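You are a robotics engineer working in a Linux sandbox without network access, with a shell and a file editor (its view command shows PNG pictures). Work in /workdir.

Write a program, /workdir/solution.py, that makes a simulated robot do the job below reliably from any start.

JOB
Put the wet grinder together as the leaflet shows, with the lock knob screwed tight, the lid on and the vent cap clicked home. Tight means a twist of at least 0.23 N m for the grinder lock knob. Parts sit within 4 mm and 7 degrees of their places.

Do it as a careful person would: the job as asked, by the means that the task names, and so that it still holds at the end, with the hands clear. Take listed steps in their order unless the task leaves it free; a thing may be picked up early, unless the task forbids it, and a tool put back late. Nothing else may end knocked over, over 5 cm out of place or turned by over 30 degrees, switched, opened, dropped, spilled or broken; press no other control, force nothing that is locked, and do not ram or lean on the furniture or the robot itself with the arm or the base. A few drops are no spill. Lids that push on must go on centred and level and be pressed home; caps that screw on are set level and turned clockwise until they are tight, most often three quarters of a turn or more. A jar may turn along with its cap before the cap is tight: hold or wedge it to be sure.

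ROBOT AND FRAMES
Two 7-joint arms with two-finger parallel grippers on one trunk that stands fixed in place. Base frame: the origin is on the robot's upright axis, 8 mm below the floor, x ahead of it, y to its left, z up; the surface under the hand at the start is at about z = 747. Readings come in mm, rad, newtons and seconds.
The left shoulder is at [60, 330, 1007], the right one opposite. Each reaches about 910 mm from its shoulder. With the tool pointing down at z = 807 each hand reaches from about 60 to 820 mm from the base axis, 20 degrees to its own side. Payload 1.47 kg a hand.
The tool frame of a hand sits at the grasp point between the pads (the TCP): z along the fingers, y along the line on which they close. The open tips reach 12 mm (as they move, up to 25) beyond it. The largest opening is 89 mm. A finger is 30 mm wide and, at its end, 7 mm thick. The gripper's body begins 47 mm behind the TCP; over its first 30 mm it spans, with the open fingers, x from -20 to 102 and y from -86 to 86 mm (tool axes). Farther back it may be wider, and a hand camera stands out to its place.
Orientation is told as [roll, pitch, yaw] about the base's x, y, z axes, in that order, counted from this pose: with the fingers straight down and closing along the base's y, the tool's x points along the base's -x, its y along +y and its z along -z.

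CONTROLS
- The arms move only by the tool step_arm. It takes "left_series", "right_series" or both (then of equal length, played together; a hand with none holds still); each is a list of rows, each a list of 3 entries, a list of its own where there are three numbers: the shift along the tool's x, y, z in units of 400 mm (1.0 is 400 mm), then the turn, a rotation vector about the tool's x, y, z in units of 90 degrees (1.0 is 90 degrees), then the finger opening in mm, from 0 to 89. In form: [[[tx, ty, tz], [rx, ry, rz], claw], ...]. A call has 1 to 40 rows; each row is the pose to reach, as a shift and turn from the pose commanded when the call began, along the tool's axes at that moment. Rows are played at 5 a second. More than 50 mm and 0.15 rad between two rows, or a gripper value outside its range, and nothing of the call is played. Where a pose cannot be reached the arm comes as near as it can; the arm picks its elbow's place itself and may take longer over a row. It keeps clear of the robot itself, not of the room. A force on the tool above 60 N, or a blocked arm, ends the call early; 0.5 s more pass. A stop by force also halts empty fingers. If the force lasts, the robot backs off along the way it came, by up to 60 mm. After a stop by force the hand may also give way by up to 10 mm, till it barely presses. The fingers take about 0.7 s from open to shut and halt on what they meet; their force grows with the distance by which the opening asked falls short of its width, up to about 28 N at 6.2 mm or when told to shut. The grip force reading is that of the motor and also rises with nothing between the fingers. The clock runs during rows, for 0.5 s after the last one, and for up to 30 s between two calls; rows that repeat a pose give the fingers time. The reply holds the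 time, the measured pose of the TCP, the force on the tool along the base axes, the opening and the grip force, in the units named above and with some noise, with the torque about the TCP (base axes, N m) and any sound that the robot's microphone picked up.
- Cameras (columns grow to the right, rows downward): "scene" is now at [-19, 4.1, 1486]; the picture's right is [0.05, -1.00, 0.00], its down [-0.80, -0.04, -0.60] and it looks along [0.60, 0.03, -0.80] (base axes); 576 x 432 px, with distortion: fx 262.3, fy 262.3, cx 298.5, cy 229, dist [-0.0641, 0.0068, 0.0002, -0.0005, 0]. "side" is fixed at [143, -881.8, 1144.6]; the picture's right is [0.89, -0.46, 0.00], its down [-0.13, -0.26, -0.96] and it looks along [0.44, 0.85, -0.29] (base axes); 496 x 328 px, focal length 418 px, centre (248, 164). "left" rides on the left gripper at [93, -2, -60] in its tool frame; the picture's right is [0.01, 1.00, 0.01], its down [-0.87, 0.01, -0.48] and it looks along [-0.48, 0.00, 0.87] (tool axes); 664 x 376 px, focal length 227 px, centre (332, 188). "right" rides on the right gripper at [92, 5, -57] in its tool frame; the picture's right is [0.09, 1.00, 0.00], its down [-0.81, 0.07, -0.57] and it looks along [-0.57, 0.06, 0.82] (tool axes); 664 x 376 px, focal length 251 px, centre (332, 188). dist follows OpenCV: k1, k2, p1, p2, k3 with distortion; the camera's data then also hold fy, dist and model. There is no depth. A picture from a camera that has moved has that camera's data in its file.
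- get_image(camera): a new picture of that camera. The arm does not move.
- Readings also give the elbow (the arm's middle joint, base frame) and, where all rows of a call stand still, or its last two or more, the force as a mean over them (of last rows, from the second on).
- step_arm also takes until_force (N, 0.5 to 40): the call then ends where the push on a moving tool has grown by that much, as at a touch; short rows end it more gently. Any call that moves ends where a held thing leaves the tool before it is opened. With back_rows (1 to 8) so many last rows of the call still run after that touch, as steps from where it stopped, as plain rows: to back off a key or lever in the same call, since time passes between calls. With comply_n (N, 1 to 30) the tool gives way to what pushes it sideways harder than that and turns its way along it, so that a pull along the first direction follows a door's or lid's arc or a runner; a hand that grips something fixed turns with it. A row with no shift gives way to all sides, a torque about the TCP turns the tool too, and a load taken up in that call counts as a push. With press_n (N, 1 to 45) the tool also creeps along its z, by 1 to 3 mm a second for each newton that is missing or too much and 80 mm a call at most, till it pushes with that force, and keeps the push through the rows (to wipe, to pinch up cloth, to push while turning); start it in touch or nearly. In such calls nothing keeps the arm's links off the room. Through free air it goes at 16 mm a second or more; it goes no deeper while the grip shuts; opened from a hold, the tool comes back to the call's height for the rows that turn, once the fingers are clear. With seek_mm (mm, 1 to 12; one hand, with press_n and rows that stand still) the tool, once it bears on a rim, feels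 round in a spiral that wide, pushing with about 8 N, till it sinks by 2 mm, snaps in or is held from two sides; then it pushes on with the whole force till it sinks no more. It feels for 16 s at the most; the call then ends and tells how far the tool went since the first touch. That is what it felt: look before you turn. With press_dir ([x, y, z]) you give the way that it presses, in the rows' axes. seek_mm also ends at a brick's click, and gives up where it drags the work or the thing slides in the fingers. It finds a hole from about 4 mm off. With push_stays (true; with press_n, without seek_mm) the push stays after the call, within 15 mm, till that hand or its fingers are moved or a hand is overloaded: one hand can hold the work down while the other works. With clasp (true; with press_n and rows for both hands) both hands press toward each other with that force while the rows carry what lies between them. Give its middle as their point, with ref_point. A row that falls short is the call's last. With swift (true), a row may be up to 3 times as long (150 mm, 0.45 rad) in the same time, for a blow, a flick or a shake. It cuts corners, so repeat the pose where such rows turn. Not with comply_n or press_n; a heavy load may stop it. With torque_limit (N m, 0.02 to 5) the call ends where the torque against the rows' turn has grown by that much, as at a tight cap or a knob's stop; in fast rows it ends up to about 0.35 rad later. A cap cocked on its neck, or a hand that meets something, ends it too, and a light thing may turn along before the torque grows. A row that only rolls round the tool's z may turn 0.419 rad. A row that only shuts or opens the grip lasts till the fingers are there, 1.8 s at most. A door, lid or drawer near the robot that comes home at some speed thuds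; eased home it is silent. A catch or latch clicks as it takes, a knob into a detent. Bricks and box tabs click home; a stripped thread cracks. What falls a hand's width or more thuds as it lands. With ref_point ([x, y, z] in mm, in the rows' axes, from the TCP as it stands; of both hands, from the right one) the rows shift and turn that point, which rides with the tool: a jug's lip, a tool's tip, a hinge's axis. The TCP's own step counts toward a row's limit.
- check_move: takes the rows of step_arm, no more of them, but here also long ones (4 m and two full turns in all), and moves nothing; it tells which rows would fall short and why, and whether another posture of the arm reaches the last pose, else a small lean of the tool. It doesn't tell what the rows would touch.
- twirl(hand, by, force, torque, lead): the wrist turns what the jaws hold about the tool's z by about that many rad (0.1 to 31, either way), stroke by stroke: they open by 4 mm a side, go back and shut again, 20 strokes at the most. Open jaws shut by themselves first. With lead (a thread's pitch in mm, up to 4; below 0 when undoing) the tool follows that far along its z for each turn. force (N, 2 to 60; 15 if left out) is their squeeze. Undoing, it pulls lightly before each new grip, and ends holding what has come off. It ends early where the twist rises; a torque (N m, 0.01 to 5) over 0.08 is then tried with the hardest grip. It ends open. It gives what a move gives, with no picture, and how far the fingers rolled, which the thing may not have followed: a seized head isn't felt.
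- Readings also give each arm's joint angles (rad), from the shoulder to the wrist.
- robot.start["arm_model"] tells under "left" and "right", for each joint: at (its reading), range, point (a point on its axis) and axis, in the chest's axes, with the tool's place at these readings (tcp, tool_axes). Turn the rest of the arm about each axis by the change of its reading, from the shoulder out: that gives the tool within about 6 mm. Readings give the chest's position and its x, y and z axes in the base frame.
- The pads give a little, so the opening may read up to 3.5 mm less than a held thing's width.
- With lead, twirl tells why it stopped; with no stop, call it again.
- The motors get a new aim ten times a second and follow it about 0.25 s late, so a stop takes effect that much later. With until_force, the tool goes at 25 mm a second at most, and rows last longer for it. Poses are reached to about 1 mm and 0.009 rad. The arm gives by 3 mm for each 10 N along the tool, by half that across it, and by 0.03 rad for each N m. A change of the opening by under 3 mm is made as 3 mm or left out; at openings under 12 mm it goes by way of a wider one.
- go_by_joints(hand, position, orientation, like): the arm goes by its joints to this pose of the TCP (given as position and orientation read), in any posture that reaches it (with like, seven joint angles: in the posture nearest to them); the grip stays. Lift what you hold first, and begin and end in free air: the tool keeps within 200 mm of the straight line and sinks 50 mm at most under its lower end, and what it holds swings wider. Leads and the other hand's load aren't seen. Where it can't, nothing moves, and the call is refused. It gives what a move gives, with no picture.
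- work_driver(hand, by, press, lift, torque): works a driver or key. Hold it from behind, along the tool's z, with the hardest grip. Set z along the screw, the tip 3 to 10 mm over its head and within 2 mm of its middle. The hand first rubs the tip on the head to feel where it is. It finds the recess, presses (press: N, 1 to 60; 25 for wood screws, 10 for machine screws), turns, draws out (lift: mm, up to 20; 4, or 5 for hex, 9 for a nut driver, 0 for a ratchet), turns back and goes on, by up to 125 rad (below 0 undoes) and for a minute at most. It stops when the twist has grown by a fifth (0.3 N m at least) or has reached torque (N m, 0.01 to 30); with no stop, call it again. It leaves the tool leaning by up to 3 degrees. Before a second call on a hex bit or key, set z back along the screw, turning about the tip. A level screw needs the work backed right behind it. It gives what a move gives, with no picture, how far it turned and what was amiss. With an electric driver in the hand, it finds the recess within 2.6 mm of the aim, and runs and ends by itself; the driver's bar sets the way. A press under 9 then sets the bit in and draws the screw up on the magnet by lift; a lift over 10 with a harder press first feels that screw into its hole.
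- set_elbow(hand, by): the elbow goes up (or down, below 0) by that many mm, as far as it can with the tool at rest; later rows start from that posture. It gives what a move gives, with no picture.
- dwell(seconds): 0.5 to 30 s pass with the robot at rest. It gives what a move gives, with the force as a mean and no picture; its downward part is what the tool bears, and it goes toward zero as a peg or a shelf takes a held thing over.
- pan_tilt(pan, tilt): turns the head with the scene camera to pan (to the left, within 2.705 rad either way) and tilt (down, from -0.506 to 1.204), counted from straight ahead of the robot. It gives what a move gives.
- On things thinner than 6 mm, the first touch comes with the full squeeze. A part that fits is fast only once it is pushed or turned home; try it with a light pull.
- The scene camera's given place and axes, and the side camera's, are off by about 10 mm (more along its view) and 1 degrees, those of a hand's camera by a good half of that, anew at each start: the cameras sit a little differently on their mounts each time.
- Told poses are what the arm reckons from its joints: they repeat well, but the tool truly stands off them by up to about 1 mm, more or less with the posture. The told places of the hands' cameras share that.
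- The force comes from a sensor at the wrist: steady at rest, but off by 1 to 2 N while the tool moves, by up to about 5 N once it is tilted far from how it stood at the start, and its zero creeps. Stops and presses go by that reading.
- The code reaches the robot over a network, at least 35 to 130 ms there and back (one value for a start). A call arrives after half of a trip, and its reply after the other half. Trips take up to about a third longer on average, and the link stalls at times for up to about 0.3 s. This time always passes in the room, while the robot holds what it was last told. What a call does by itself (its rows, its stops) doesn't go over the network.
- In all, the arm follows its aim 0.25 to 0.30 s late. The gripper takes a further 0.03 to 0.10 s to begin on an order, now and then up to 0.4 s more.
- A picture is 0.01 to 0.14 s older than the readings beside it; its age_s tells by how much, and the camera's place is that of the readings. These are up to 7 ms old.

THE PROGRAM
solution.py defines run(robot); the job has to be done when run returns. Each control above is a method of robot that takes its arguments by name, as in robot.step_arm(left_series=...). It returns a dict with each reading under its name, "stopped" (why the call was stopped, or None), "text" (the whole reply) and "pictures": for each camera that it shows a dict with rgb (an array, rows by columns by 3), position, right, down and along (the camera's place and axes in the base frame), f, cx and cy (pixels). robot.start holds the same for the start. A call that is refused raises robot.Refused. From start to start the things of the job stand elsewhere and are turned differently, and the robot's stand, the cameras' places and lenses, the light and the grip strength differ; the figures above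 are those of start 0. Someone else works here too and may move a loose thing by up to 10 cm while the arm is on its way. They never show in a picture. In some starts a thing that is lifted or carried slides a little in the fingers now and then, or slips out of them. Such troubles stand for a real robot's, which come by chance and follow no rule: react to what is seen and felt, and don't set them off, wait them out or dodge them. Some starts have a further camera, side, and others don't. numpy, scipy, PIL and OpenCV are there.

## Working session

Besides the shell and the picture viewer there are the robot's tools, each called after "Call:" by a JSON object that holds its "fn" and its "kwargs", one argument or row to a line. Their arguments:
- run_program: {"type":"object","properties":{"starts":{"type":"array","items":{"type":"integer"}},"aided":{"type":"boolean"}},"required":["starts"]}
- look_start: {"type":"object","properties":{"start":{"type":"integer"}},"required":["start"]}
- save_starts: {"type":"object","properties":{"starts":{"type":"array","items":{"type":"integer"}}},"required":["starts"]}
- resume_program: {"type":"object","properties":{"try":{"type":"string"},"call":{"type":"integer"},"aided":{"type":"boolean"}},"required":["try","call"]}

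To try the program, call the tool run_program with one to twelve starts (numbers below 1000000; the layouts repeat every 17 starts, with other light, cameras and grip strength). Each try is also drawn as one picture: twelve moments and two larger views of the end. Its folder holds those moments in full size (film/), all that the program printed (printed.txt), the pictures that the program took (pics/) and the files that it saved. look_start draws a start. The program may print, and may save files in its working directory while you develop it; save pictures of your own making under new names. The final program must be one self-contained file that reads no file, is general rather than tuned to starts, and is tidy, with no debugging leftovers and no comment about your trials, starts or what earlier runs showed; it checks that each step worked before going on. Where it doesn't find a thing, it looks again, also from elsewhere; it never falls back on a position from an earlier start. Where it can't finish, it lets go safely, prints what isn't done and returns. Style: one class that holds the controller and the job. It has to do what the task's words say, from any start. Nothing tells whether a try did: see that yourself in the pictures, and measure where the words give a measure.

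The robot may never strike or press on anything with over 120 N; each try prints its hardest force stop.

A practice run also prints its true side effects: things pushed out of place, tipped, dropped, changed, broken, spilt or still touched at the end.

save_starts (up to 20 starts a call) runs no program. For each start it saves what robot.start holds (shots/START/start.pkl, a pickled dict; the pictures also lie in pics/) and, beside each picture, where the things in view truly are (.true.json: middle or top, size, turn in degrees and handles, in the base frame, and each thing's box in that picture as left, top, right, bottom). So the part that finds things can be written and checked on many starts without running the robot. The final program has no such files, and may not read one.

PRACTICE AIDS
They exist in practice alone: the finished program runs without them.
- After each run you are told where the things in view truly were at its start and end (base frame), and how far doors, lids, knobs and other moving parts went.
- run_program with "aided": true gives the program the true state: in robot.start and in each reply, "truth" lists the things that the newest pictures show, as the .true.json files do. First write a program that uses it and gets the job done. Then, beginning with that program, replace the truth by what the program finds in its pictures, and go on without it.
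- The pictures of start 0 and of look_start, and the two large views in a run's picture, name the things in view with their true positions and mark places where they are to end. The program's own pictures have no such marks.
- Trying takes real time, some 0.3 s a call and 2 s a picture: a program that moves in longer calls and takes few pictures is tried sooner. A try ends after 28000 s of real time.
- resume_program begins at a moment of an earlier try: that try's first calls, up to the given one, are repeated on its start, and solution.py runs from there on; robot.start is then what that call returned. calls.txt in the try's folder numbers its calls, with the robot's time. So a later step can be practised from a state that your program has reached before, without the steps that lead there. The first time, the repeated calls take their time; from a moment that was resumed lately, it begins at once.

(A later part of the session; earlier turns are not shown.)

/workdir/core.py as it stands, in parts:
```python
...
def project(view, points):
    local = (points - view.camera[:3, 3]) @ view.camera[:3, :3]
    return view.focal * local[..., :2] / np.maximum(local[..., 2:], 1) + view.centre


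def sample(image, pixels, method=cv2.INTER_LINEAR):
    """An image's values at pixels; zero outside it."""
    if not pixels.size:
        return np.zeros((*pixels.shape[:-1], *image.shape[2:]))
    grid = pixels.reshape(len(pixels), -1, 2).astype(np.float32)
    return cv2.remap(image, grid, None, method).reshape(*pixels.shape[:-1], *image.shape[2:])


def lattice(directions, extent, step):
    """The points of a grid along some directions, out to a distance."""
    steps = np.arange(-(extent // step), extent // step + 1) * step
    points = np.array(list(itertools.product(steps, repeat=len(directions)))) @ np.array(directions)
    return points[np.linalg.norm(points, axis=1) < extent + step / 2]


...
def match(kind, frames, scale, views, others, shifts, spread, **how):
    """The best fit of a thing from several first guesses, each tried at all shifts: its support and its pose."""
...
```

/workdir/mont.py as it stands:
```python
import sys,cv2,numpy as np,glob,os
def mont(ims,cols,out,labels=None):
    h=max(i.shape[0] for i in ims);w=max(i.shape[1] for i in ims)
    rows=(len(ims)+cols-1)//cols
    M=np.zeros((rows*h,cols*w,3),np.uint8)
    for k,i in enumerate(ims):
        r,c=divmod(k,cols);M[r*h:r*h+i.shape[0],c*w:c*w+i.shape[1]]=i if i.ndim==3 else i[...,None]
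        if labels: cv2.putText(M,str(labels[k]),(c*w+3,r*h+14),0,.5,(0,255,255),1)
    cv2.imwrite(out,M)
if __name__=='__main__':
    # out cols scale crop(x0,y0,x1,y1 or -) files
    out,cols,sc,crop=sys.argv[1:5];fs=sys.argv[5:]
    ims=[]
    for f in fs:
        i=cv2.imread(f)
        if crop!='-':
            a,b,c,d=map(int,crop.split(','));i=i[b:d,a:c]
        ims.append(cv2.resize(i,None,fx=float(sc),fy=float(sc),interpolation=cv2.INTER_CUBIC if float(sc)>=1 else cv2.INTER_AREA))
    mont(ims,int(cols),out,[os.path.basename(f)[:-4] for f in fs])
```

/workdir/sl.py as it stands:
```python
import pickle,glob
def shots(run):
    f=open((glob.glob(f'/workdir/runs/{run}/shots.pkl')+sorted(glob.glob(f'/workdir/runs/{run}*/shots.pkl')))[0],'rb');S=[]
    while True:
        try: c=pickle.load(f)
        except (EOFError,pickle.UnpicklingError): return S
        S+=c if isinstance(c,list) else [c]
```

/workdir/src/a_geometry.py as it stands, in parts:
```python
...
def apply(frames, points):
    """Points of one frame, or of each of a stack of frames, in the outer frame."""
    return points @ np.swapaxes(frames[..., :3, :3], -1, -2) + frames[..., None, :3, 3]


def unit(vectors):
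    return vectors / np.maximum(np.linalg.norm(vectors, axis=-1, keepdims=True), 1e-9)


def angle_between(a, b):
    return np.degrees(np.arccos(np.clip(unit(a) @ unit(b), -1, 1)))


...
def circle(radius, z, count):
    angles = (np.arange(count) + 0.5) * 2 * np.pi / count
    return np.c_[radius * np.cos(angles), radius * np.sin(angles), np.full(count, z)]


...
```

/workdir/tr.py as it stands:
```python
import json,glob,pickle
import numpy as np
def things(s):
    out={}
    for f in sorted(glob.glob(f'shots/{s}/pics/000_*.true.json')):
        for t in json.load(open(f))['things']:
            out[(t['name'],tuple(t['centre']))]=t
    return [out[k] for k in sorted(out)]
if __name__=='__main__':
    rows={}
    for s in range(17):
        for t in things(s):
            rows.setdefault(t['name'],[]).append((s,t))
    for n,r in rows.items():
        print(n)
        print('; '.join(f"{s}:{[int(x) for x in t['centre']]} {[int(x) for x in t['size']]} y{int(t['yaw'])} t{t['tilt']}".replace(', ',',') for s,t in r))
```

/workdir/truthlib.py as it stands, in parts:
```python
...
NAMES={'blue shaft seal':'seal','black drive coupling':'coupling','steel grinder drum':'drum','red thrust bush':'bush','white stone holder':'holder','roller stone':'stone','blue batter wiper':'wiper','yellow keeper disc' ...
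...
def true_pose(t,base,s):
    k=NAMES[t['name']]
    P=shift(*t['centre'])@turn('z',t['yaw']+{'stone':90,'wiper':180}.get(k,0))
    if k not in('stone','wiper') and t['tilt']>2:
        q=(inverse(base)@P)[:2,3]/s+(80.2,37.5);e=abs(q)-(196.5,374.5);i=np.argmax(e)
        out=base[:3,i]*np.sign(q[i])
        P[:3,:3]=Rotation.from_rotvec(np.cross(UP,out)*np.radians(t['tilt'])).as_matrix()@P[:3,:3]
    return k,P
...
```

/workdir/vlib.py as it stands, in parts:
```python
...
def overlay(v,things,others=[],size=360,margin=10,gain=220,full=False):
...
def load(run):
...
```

View /workdir/v/a.png

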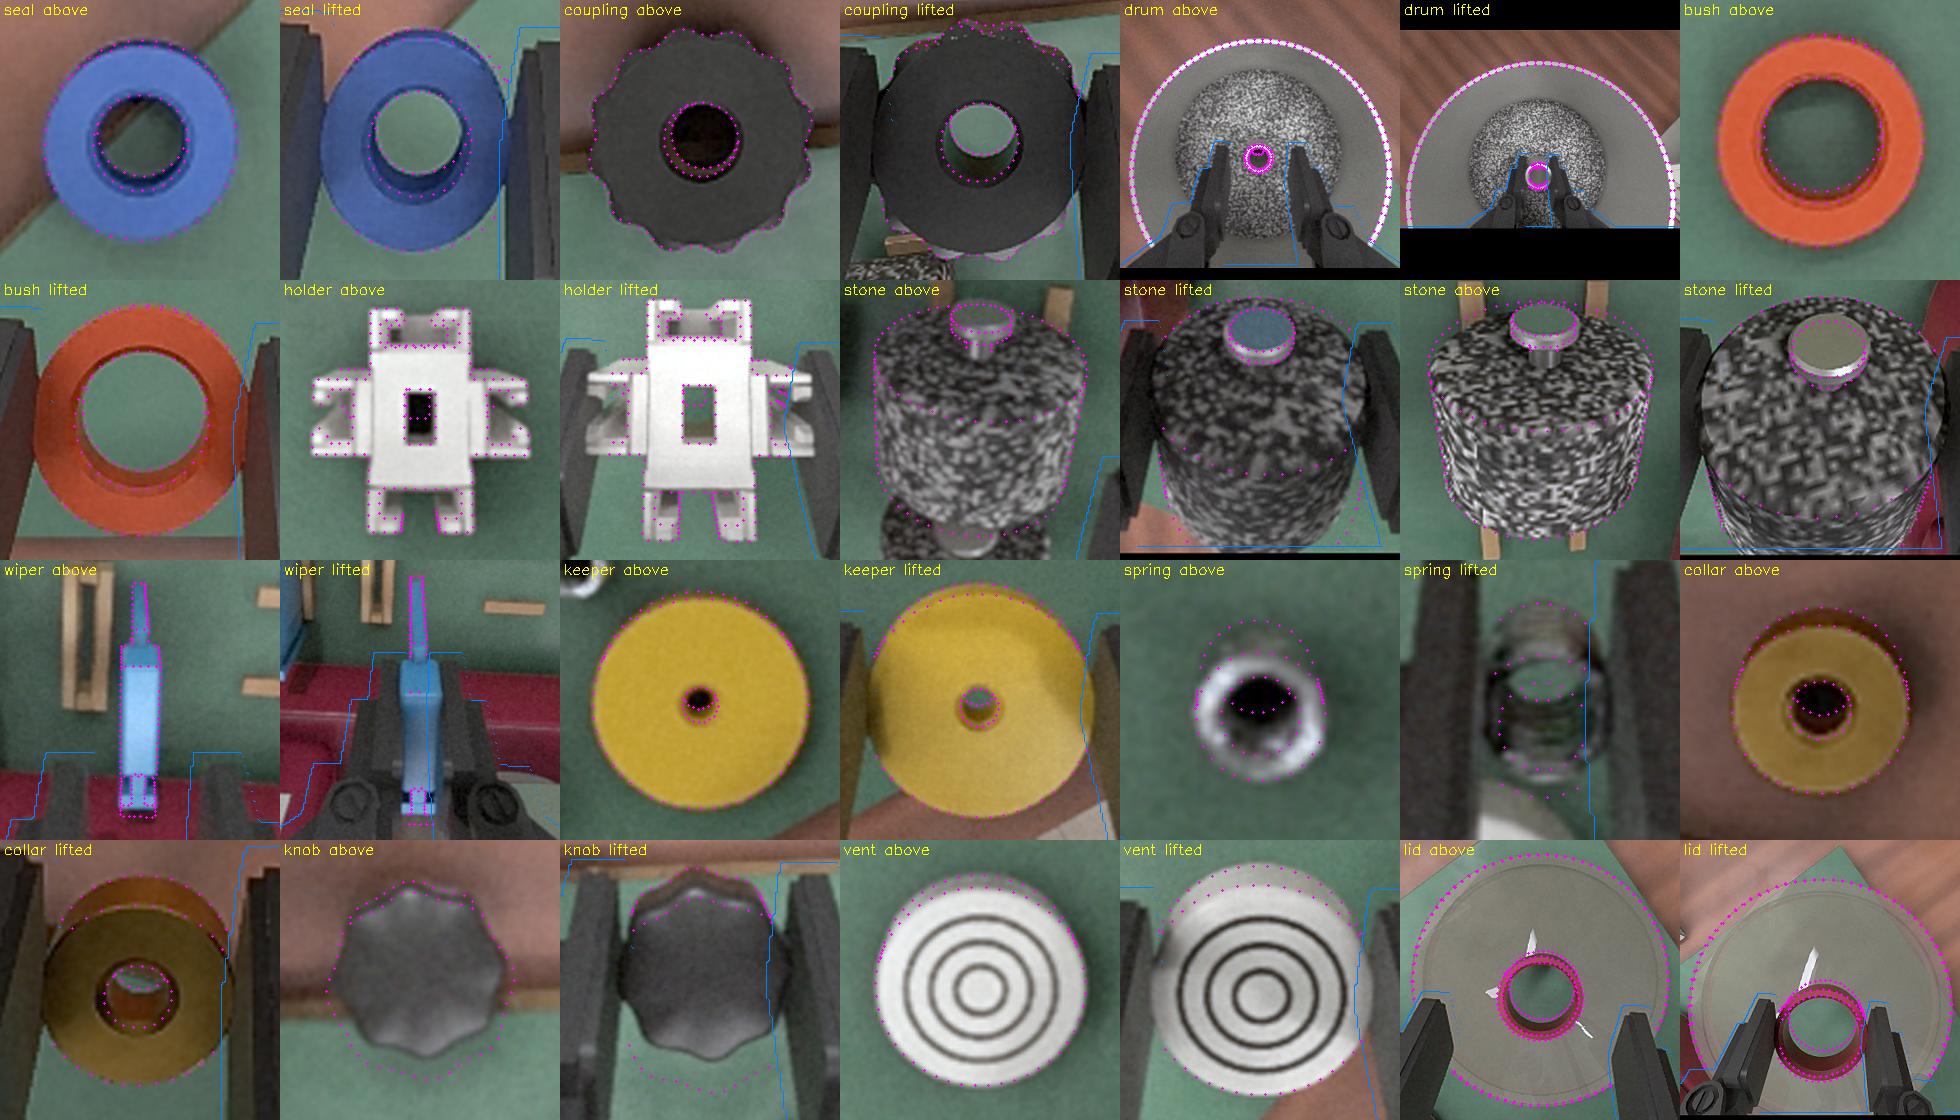

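```bash
cd /workdir && cat > t8.py <<'EOF'
from vlib import *
T0=tr.things(0);ims=[];lab=[]
V=[]
for run in ('004_start0','009_start0'):
    v,F,s=load(run);V+=v
for kind in ('knob','stone','wiper','lid','vent'):
    c=[]
    for i,v in enumerate(V):
        for t in (v.truth or T0):
            if NAMES.get(t['name'])==kind:
                P=true_pose(t,F,s)[1];d=v.camera[:3,3]-P[:3,3]
                if sample(v.free,project(v,apply(P,circle(18,0,8)))).min()>.5:
                    side=np.sin(np.radians(angle_between(d,P[:3,0 if kind=='stone' else 2]))) if kind!='wiper' else abs(unit(d)@P[:3,1])
                    c.append((side**2/np.linalg.norm(d),i,P))
    for _,i,P in sorted(c,key=first)[::-1][:3]:
        sc,G=match(kind,[P],s,[V[i]],[],lattice(np.eye(3)[:2],1,1),(.3,.3,.2,1,1,1,0))
        ims.append(overlay(V[i],[(kind,G,s)],size=380,margin=5));lab.append(f'{kind} {i}')
mont(ims,5,'v/a.png',lab)
EOF
python t8.py
```

```text
(no output)
```

View /workdir/v/a.png

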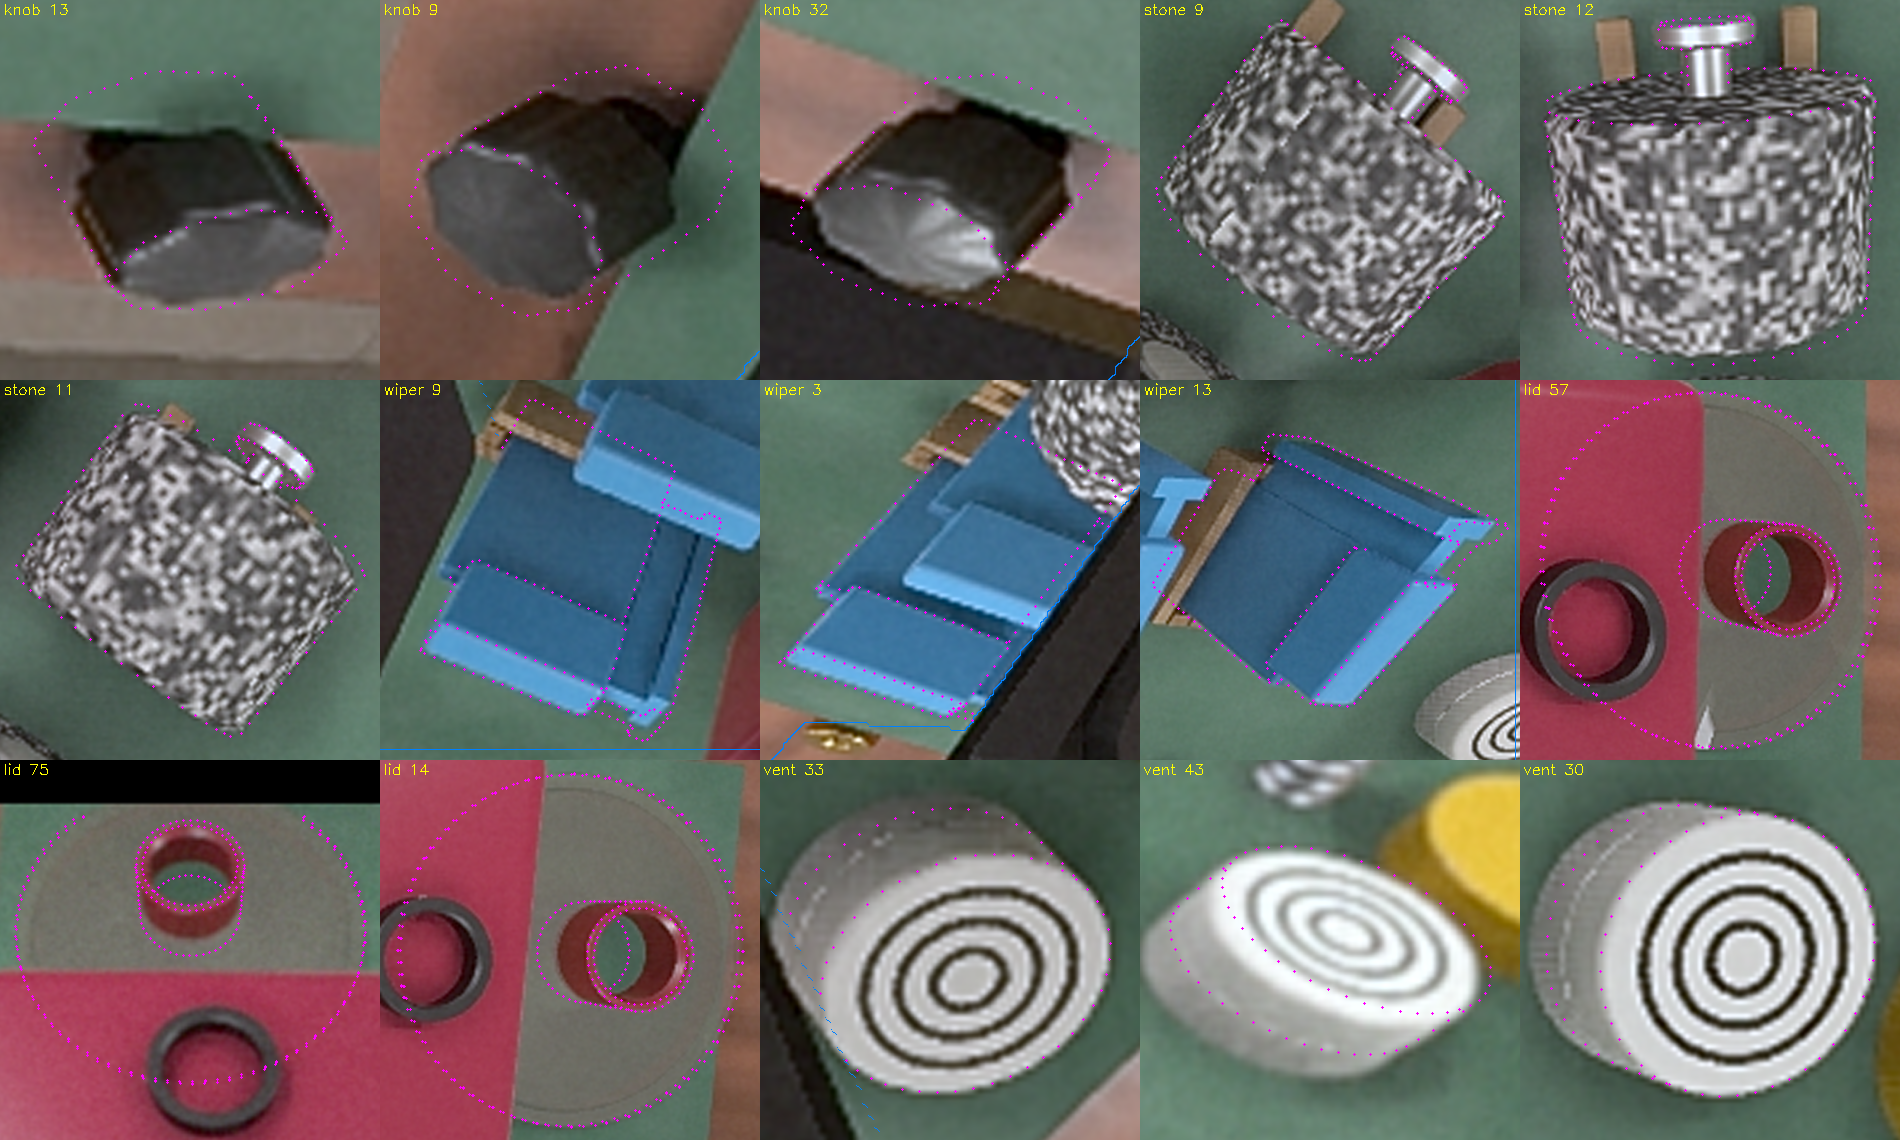

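```bash
cd /workdir && ls && wc -l src/*.py dev.py && cat src/a_geometry.py
```

```text
__pycache__
ba.py
build.py
core.py
dev.py
geo.py
k2.py
kin.py
lg.sh
mont.py
off.py
pics
rect.py
runs
shots
sl.py
solution.py
src
start0
sv.py
t1.py
t2.py
t3.py
t4.py
t5.py
t6.py
t7.py
t8.py
tplan.py
tr.py
truthlib.py
v
vlib.py
xlib.py
  245 src/a_geometry.py
  307 src/b_vision.py
  219 src/c_arm.py
  288 src/e_job.py
   73 dev.py
 1132 total
"""Puts a wet grinder together with two arms and their hand cameras.

Lengths are in mm, angles in degrees, forces in N, and poses are 4 x 4 matrices.
Sizes of the grinder are nominal: they are multiplied by a scale that is measured.
The grinder's frame has its origin where the shaft's axis meets the work board,
x away from its front, y away from the motor tower and z up. A part's frame sits
in the middle of its bounding box, with z up as it is mounted.
"""
import itertools
from functools import lru_cache
from types import SimpleNamespace as Record

import cv2
import numpy as np
from scipy.optimize import least_squares
from scipy.spatial.transform import Rotation

HANDS = ("left", "right")
UP = np.array([0.0, 0.0, 1.0])
WIDE_OPEN = 89.0
LENS = np.array([93.0, 0.0, -59.0])

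TABLE, DECK, TOWER_TOP, SOCKET_TOP = -11.3, 51.0, 126.0, 134.0
ROUND_TOP, FLATS_TOP, RIM_TOP, SHAFT_TOP = 152.0, 163.0, 171.3, 218.0
SOCKET_Y = -145.5

# half: half sizes; seat: height of the mounted part's middle; hover: height from which
# it is lowered; gates: heights at which it enters something; fall: how far it may slide
# down by itself; lean: the best lean of the hand; dip: how deep the fingertips reach.
KINDS = {
    "seal": Record(half=(16.9, 16.9, 5.65), seat=56.8, hover=240, gates=(223.6, 168.6), fall=70, lean=38, dip=-4.0, spare=14, slack=95, sway=10),
    "coupling": Record(half=(23.5, 23.5, 8.5), seat=71.0, hover=243, gates=(226.5, 171.5), fall=60, lean=38, dip=-6.5, spare=14, slack=75, sway=6),
    "drum": Record(half=(88.4, 88.4, 46.1), seat=125.3, hover=280, gates=(264.1, 209.1), fall=0, lean=32, dip=-8.0, spare=14, slack=8, sway=4),
    "bush": Record(half=(20.7, 20.7, 5.65), seat=104.0, hover=240, gates=(223.6, 155.0), fall=35, lean=35, dip=-4.0, spare=14, slack=35, sway=6),
    "holder": Record(half=(27.7, 27.7, 27.3), seat=136.9, hover=262, gates=(245.3, 200.0, 176.0, 145.0), fall=0, lean=30, dip=0.0, spare=14, slack=3, sway=3),
    "stone": Record(half=(27.2, 31.0, 31.0), seat=129.2, hover=218, gates=(171.5,), fall=18, lean=5, dip=-9.0, spare=14, slack=20, sway=2),
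    "wiper": Record(half=(30.0, 5.65, 31.5), seat=132.6, hover=219, gates=(184.0,), fall=24, lean=15, dip=8.0, spare=8, slack=25, sway=2),
    "keeper": Record(half=(27.2, 27.2, 5.2), seat=169.2, hover=240, gates=(223.2,), fall=0, lean=30, dip=-3.7, spare=14, slack=3, sway=6),
    "spring": Record(half=(8.5, 8.5, 10.35), seat=184.7, hover=245, gates=(228.4,), fall=0, lean=28, dip=-7.0, spare=14, slack=3, sway=6),
    "collar": Record(half=(13.1, 13.1, 5.2), seat=200.3, hover=240, gates=(223.2,), fall=0, lean=26, dip=-3.7, spare=14, slack=3, sway=6),
    "knob": Record(half=(16.9, 16.9, 12.2), seat=217.7, hover=247, gates=(230.2,), fall=0, lean=28, dip=-8.0, spare=14, slack=8, sway=0),
    "lid": Record(half=(91.0, 91.0, 21.6), seat=185.0, hover=262, gates=(222.0, 190.0), fall=0, lean=32, dip=9.0, spare=14, slack=2.5, sway=4),
    "vent": Record(half=(23.5, 23.5, 7.5), seat=137.2, hover=160, gates=(141.5,), fall=0, lean=15, dip=-3.0, spare=14, slack=3, sway=0),
}


def first(items):
    return items[0]


def pose(rotation=np.eye(3), position=(0, 0, 0)):
    matrix = np.eye(4)
    matrix[:3, :3], matrix[:3, 3] = rotation, position
    return matrix


def shift(x=0.0, y=0.0, z=0.0):
    return pose(position=(x, y, z))


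def turn(axis, angle):
    return pose(Rotation.from_euler(axis, angle, degrees=True).as_matrix())


def about(axis, angle):
    """A turn about an upright axis."""
    return shift(*axis[:2]) @ turn("z", angle) @ shift(*-axis[:2])


def inverse(frame):
    return pose(frame[:3, :3].T, -frame[:3, :3].T @ frame[:3, 3])


def apply(frames, points):
    """Points of one frame, or of each of a stack of frames, in the outer frame."""
    return points @ np.swapaxes(frames[..., :3, :3], -1, -2) + frames[..., None, :3, 3]


def unit(vectors):
    return vectors / np.maximum(np.linalg.norm(vectors, axis=-1, keepdims=True), 1e-9)


def angle_between(a, b):
    return np.degrees(np.arccos(np.clip(unit(a) @ unit(b), -1, 1)))


def distance(a, b):
    return np.linalg.norm(a[:3, 3] - b[:3, 3])


def heading(frame):
    return np.degrees(np.arctan2(frame[1, 0], frame[0, 0]))


def attitude(azimuth, lean):
    """A hand that points down, its camera toward the azimuth and its wrist leaning back."""
    return turn("z", azimuth) @ turn("y", -lean) @ turn("x", 180)


def circle(radius, z, count):
    angles = (np.arange(count) + 0.5) * 2 * np.pi / count
    return np.c_[radius * np.cos(angles), radius * np.sin(angles), np.full(count, z)]


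def box_points(low, high, spacing):
    axes = [np.linspace(a, b, int(np.ceil(abs(b - a) / spacing)) + 1) for a, b in zip(low, high)]
    grid = np.stack(np.meshgrid(*axes), -1).reshape(-1, 3)
    return grid[(np.isclose(grid, low) | np.isclose(grid, high)).any(1)]


def tip_reach(opening):
    """How far the fingertips stand beyond the tool's origin."""
    return np.sqrt(54.9 ** 2 - (opening / 2 - 9) ** 2) - 29.9


def finger_pieces(opening):
    """Points on the convex pieces of both fingers, in the tool's frame."""
    y, z = opening / 2, tip_reach(opening)
    knuckle = np.array([0, y + 51 - opening * 0.11, z - 66 - opening * 0.18])
    link = np.linspace((0, y + 15, z - 43), knuckle, 9)
    pieces = [box_points((-15, y, z - 50), (15, y + 7, z), 5.1),
              box_points((-8, y + 7, z - 38), (8, y + 13, z - 13), 6.3),
              box_points((-15, y + 8, z - 56), (15, y + 18, z - 38), 7.6),
              np.vstack([link + (10, 0, 0), link, link - (10, 0, 0)])]
    return pieces + [piece * (1, -1, 1) for piece in pieces]


@lru_cache(maxsize=None)
def hand_points(opening):
    """Points on the skin of a hand with its camera, in the tool's frame."""
    body = box_points((-1, -52, -150), (1, 52, -45), 8)
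    body = np.vstack([body * (k, 1, 1) for k in (1, 0.6, 0.2)])
    body = body[(abs(body[:, 0]) == 1) | (body[:, 2] == -45) | (abs(body[:, 1]) == 52)]
    taper = (-45 - body[:, 2]) / 105
    body[:, 0] *= np.where(body[:, 0] > 0, 30 + 8 * taper, 20 + 18 * taper)
    camera = apply(shift(93, 0, -78) @ turn("y", -32), box_points((-19, -20, -17), (19, 20, 17), 8))
    strut = np.vstack([np.linspace((38, k, -113), (82, k, -86), 9) for k in (-7, 0, 7)])
    back = box_points((-58, -17, -118), (-30, 17, -80), 8)
    return np.vstack([*finger_pieces(opening), body, camera, strut, back]).astype(np.float32)


def prism(frame, half_x, half_y, top, corner=0.0, wall=None):
    """An upright obstacle with a rounded rectangle as its plan, hollow if it has a wall."""
    angle = np.radians(heading(frame))
    axes = np.array([[np.cos(angle), -np.sin(angle)], [np.sin(angle), np.cos(angle)]])
    return Record(middle=frame[:2, 3].copy(), axes=axes, half=np.array([half_x, half_y]),
                  top=top, corner=corner, wall=wall)


def gaps(points, solids, most=60.0):
    """Each point's distance from the nearest solid, negative inside it."""
    flat = points.reshape(-1, 3)
    result = np.full(len(flat), most)
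    for solid in solids:
        near = np.flatnonzero(flat[:, 2] < solid.top + most)
        plan = abs((flat[near, :2] - solid.middle) @ solid.axes) - solid.half
        close = np.maximum(plan[:, 0], plan[:, 1]) < most
        near, (u, v) = near[close], plan[close].T + solid.corner
        side = np.hypot(np.maximum(u, 0), np.maximum(v, 0)) + np.minimum(np.maximum(u, v), 0) - solid.corner
        if solid.wall:
            side = abs(side + solid.wall / 2) - solid.wall / 2
        above = flat[near, 2] - solid.top
        gap = np.hypot(np.maximum(side, 0), np.maximum(above, 0)) + np.minimum(np.maximum(side, above), 0)
        result[near] = np.minimum(result[near], gap)
    return result.reshape(points.shape[:-1])


def forward(arm, joints):
    """Tool poses, joint points and joint axes for rows of joint angles."""
    count = len(joints)
    rotation, offset = np.tile(np.eye(3), (count, 1, 1)), np.zeros((count, 3))
    points, axes = [], []
    for point, axis, angles in zip(arm.points, arm.axes, (joints - arm.at).T):
        points.append(rotation @ point + offset)
        axes.append(rotation @ axis)
        cross, angles = np.cross(np.eye(3), axis), angles[:, None, None]
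        rotation = rotation @ (np.eye(3) + np.sin(angles) * cross + (1 - np.cos(angles)) * (cross @ cross))
        offset = points[-1] - rotation @ point
    frames = np.tile(np.eye(4), (count, 1, 1))
    frames[:, :3, :3], frames[:, :3, 3] = rotation, offset
    return frames @ arm.tool, np.stack(points, 1), np.stack(axes, 1)


def postures(arm, goals):
    """Elbow-up joint angles for tool poses, and whether each pose is well within reach."""
    goals = np.reshape(goals, (-1, 4, 4))
    flange = goals[:, :3, 3] - 247 * goals[:, :3, 2] - arm.points[0]
    bearing = np.arctan2(flange[:, 1], flange[:, 0])
    roll = (bearing - np.arctan2(goals[:, 0, 1], -goals[:, 1, 1]) + np.pi) % (2 * np.pi) - np.pi
    joints = np.tile([0, 0, 0, 1.9, 0, 0.9, 0], (len(goals), 1))
    joints[:, [0, 6]] = np.sign(arm.axes[0, 2]) * np.c_[bearing, roll]
    low, high = arm.limits[:, 0] + (0.2, 0.2, 0.2, 0.45, 0.2, 0.2, 0.2), arm.limits[:, 1] - 0.2
    relax = np.array([0.04, 0, 0.4, 0, 0.12, 0, 0.03])
    for step in range(34):
        frames, points, axes = forward(arm, joints)
        twist = Rotation.from_matrix(goals[:, :3, :3] @ frames[:, :3, :3].transpose(0, 2, 1))
        error = np.c_[(goals[:, :3, 3] - frames[:, :3, 3]) / 300, twist.as_rotvec()]
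        columns = np.concatenate([np.cross(axes, frames[:, None, :3, 3] - points) / 300, axes], 2)
        jacobian = columns.transpose(0, 2, 1)
        drift = -relax * joints * (step < 24)
        wanted = error[..., None] - jacobian @ drift[..., None]
        change = drift + (columns @ np.linalg.solve(jacobian @ columns + 0.002 * np.eye(6), wanted))[..., 0]
        joints = np.clip(joints + change / np.maximum(1, abs(change).max(1, keepdims=True) / 0.4), low, high)
    return joints, np.linalg.norm(error, axis=1) < 0.002


def symmetries(kind):
    """The turns that leave a part as it was."""
    if kind == "wiper":
        return np.array([pose()])
    if kind == "holder":
        return np.array([pose(), turn("z", 180)])
    if kind == "stone":
        return np.array([turn("x", angle) for angle in range(-180, 180, 6)])
    return np.array([turn("z", angle) for angle in range(-180, 180, 15)])


def grasps(kind, scale):
    """Ways to hold a part: the tool's pose in the part's frame, the width and a cost."""
    spec = KINDS[kind]
    width = {"drum": 22.0, "lid": 51.0}.get(kind, 2 * spec.half[1]) * scale
    sides = {"holder": ((0, 0), (90, 0)),
             "stone": ((0, -2), (0, 5), (180, -6), (180, -14)),
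             "wiper": ((0, -4), (0, -14), (180, -6), (180, -16))}.get(kind, ((0, 0),))
    leans = sorted({spec.lean, *range(-30, 65, 5)})
    rise = min(5.0, 0.22 * (spec.half[2] - spec.dip))
    found = []
    for (azimuth, along), lean in itertools.product(sides, leans):
        sign = 1 if lean >= 0 else -1
        behind = sign * min(15.0, rise / max(np.tan(np.radians(abs(lean))), 1e-6))
        corner = shift(along * scale, 0, spec.dip * scale) @ turn("z", azimuth) @ shift(-behind)
        tool = corner @ attitude(0, lean) @ shift(sign * 15, 0, -tip_reach(width))
        found.append(Record(tool=tool, width=width, lean=lean, side=azimuth,
                            cost=((lean - spec.lean) / 15) ** 2 + abs(along + 4) / 20))
    return found


def mismatch(kind, a, b):
    """How far two poses of a part differ, counting a degree as half a millimetre."""
    axes = {"stone": [0], "wiper": [0, 2], "holder": [0, 2]}.get(kind, [2])
    return max(distance(a, b), *(angle_between(a[:3, k], b[:3, k]) / 2 for k in axes))


class Setback(Exception):
    """A step did not work."""
```

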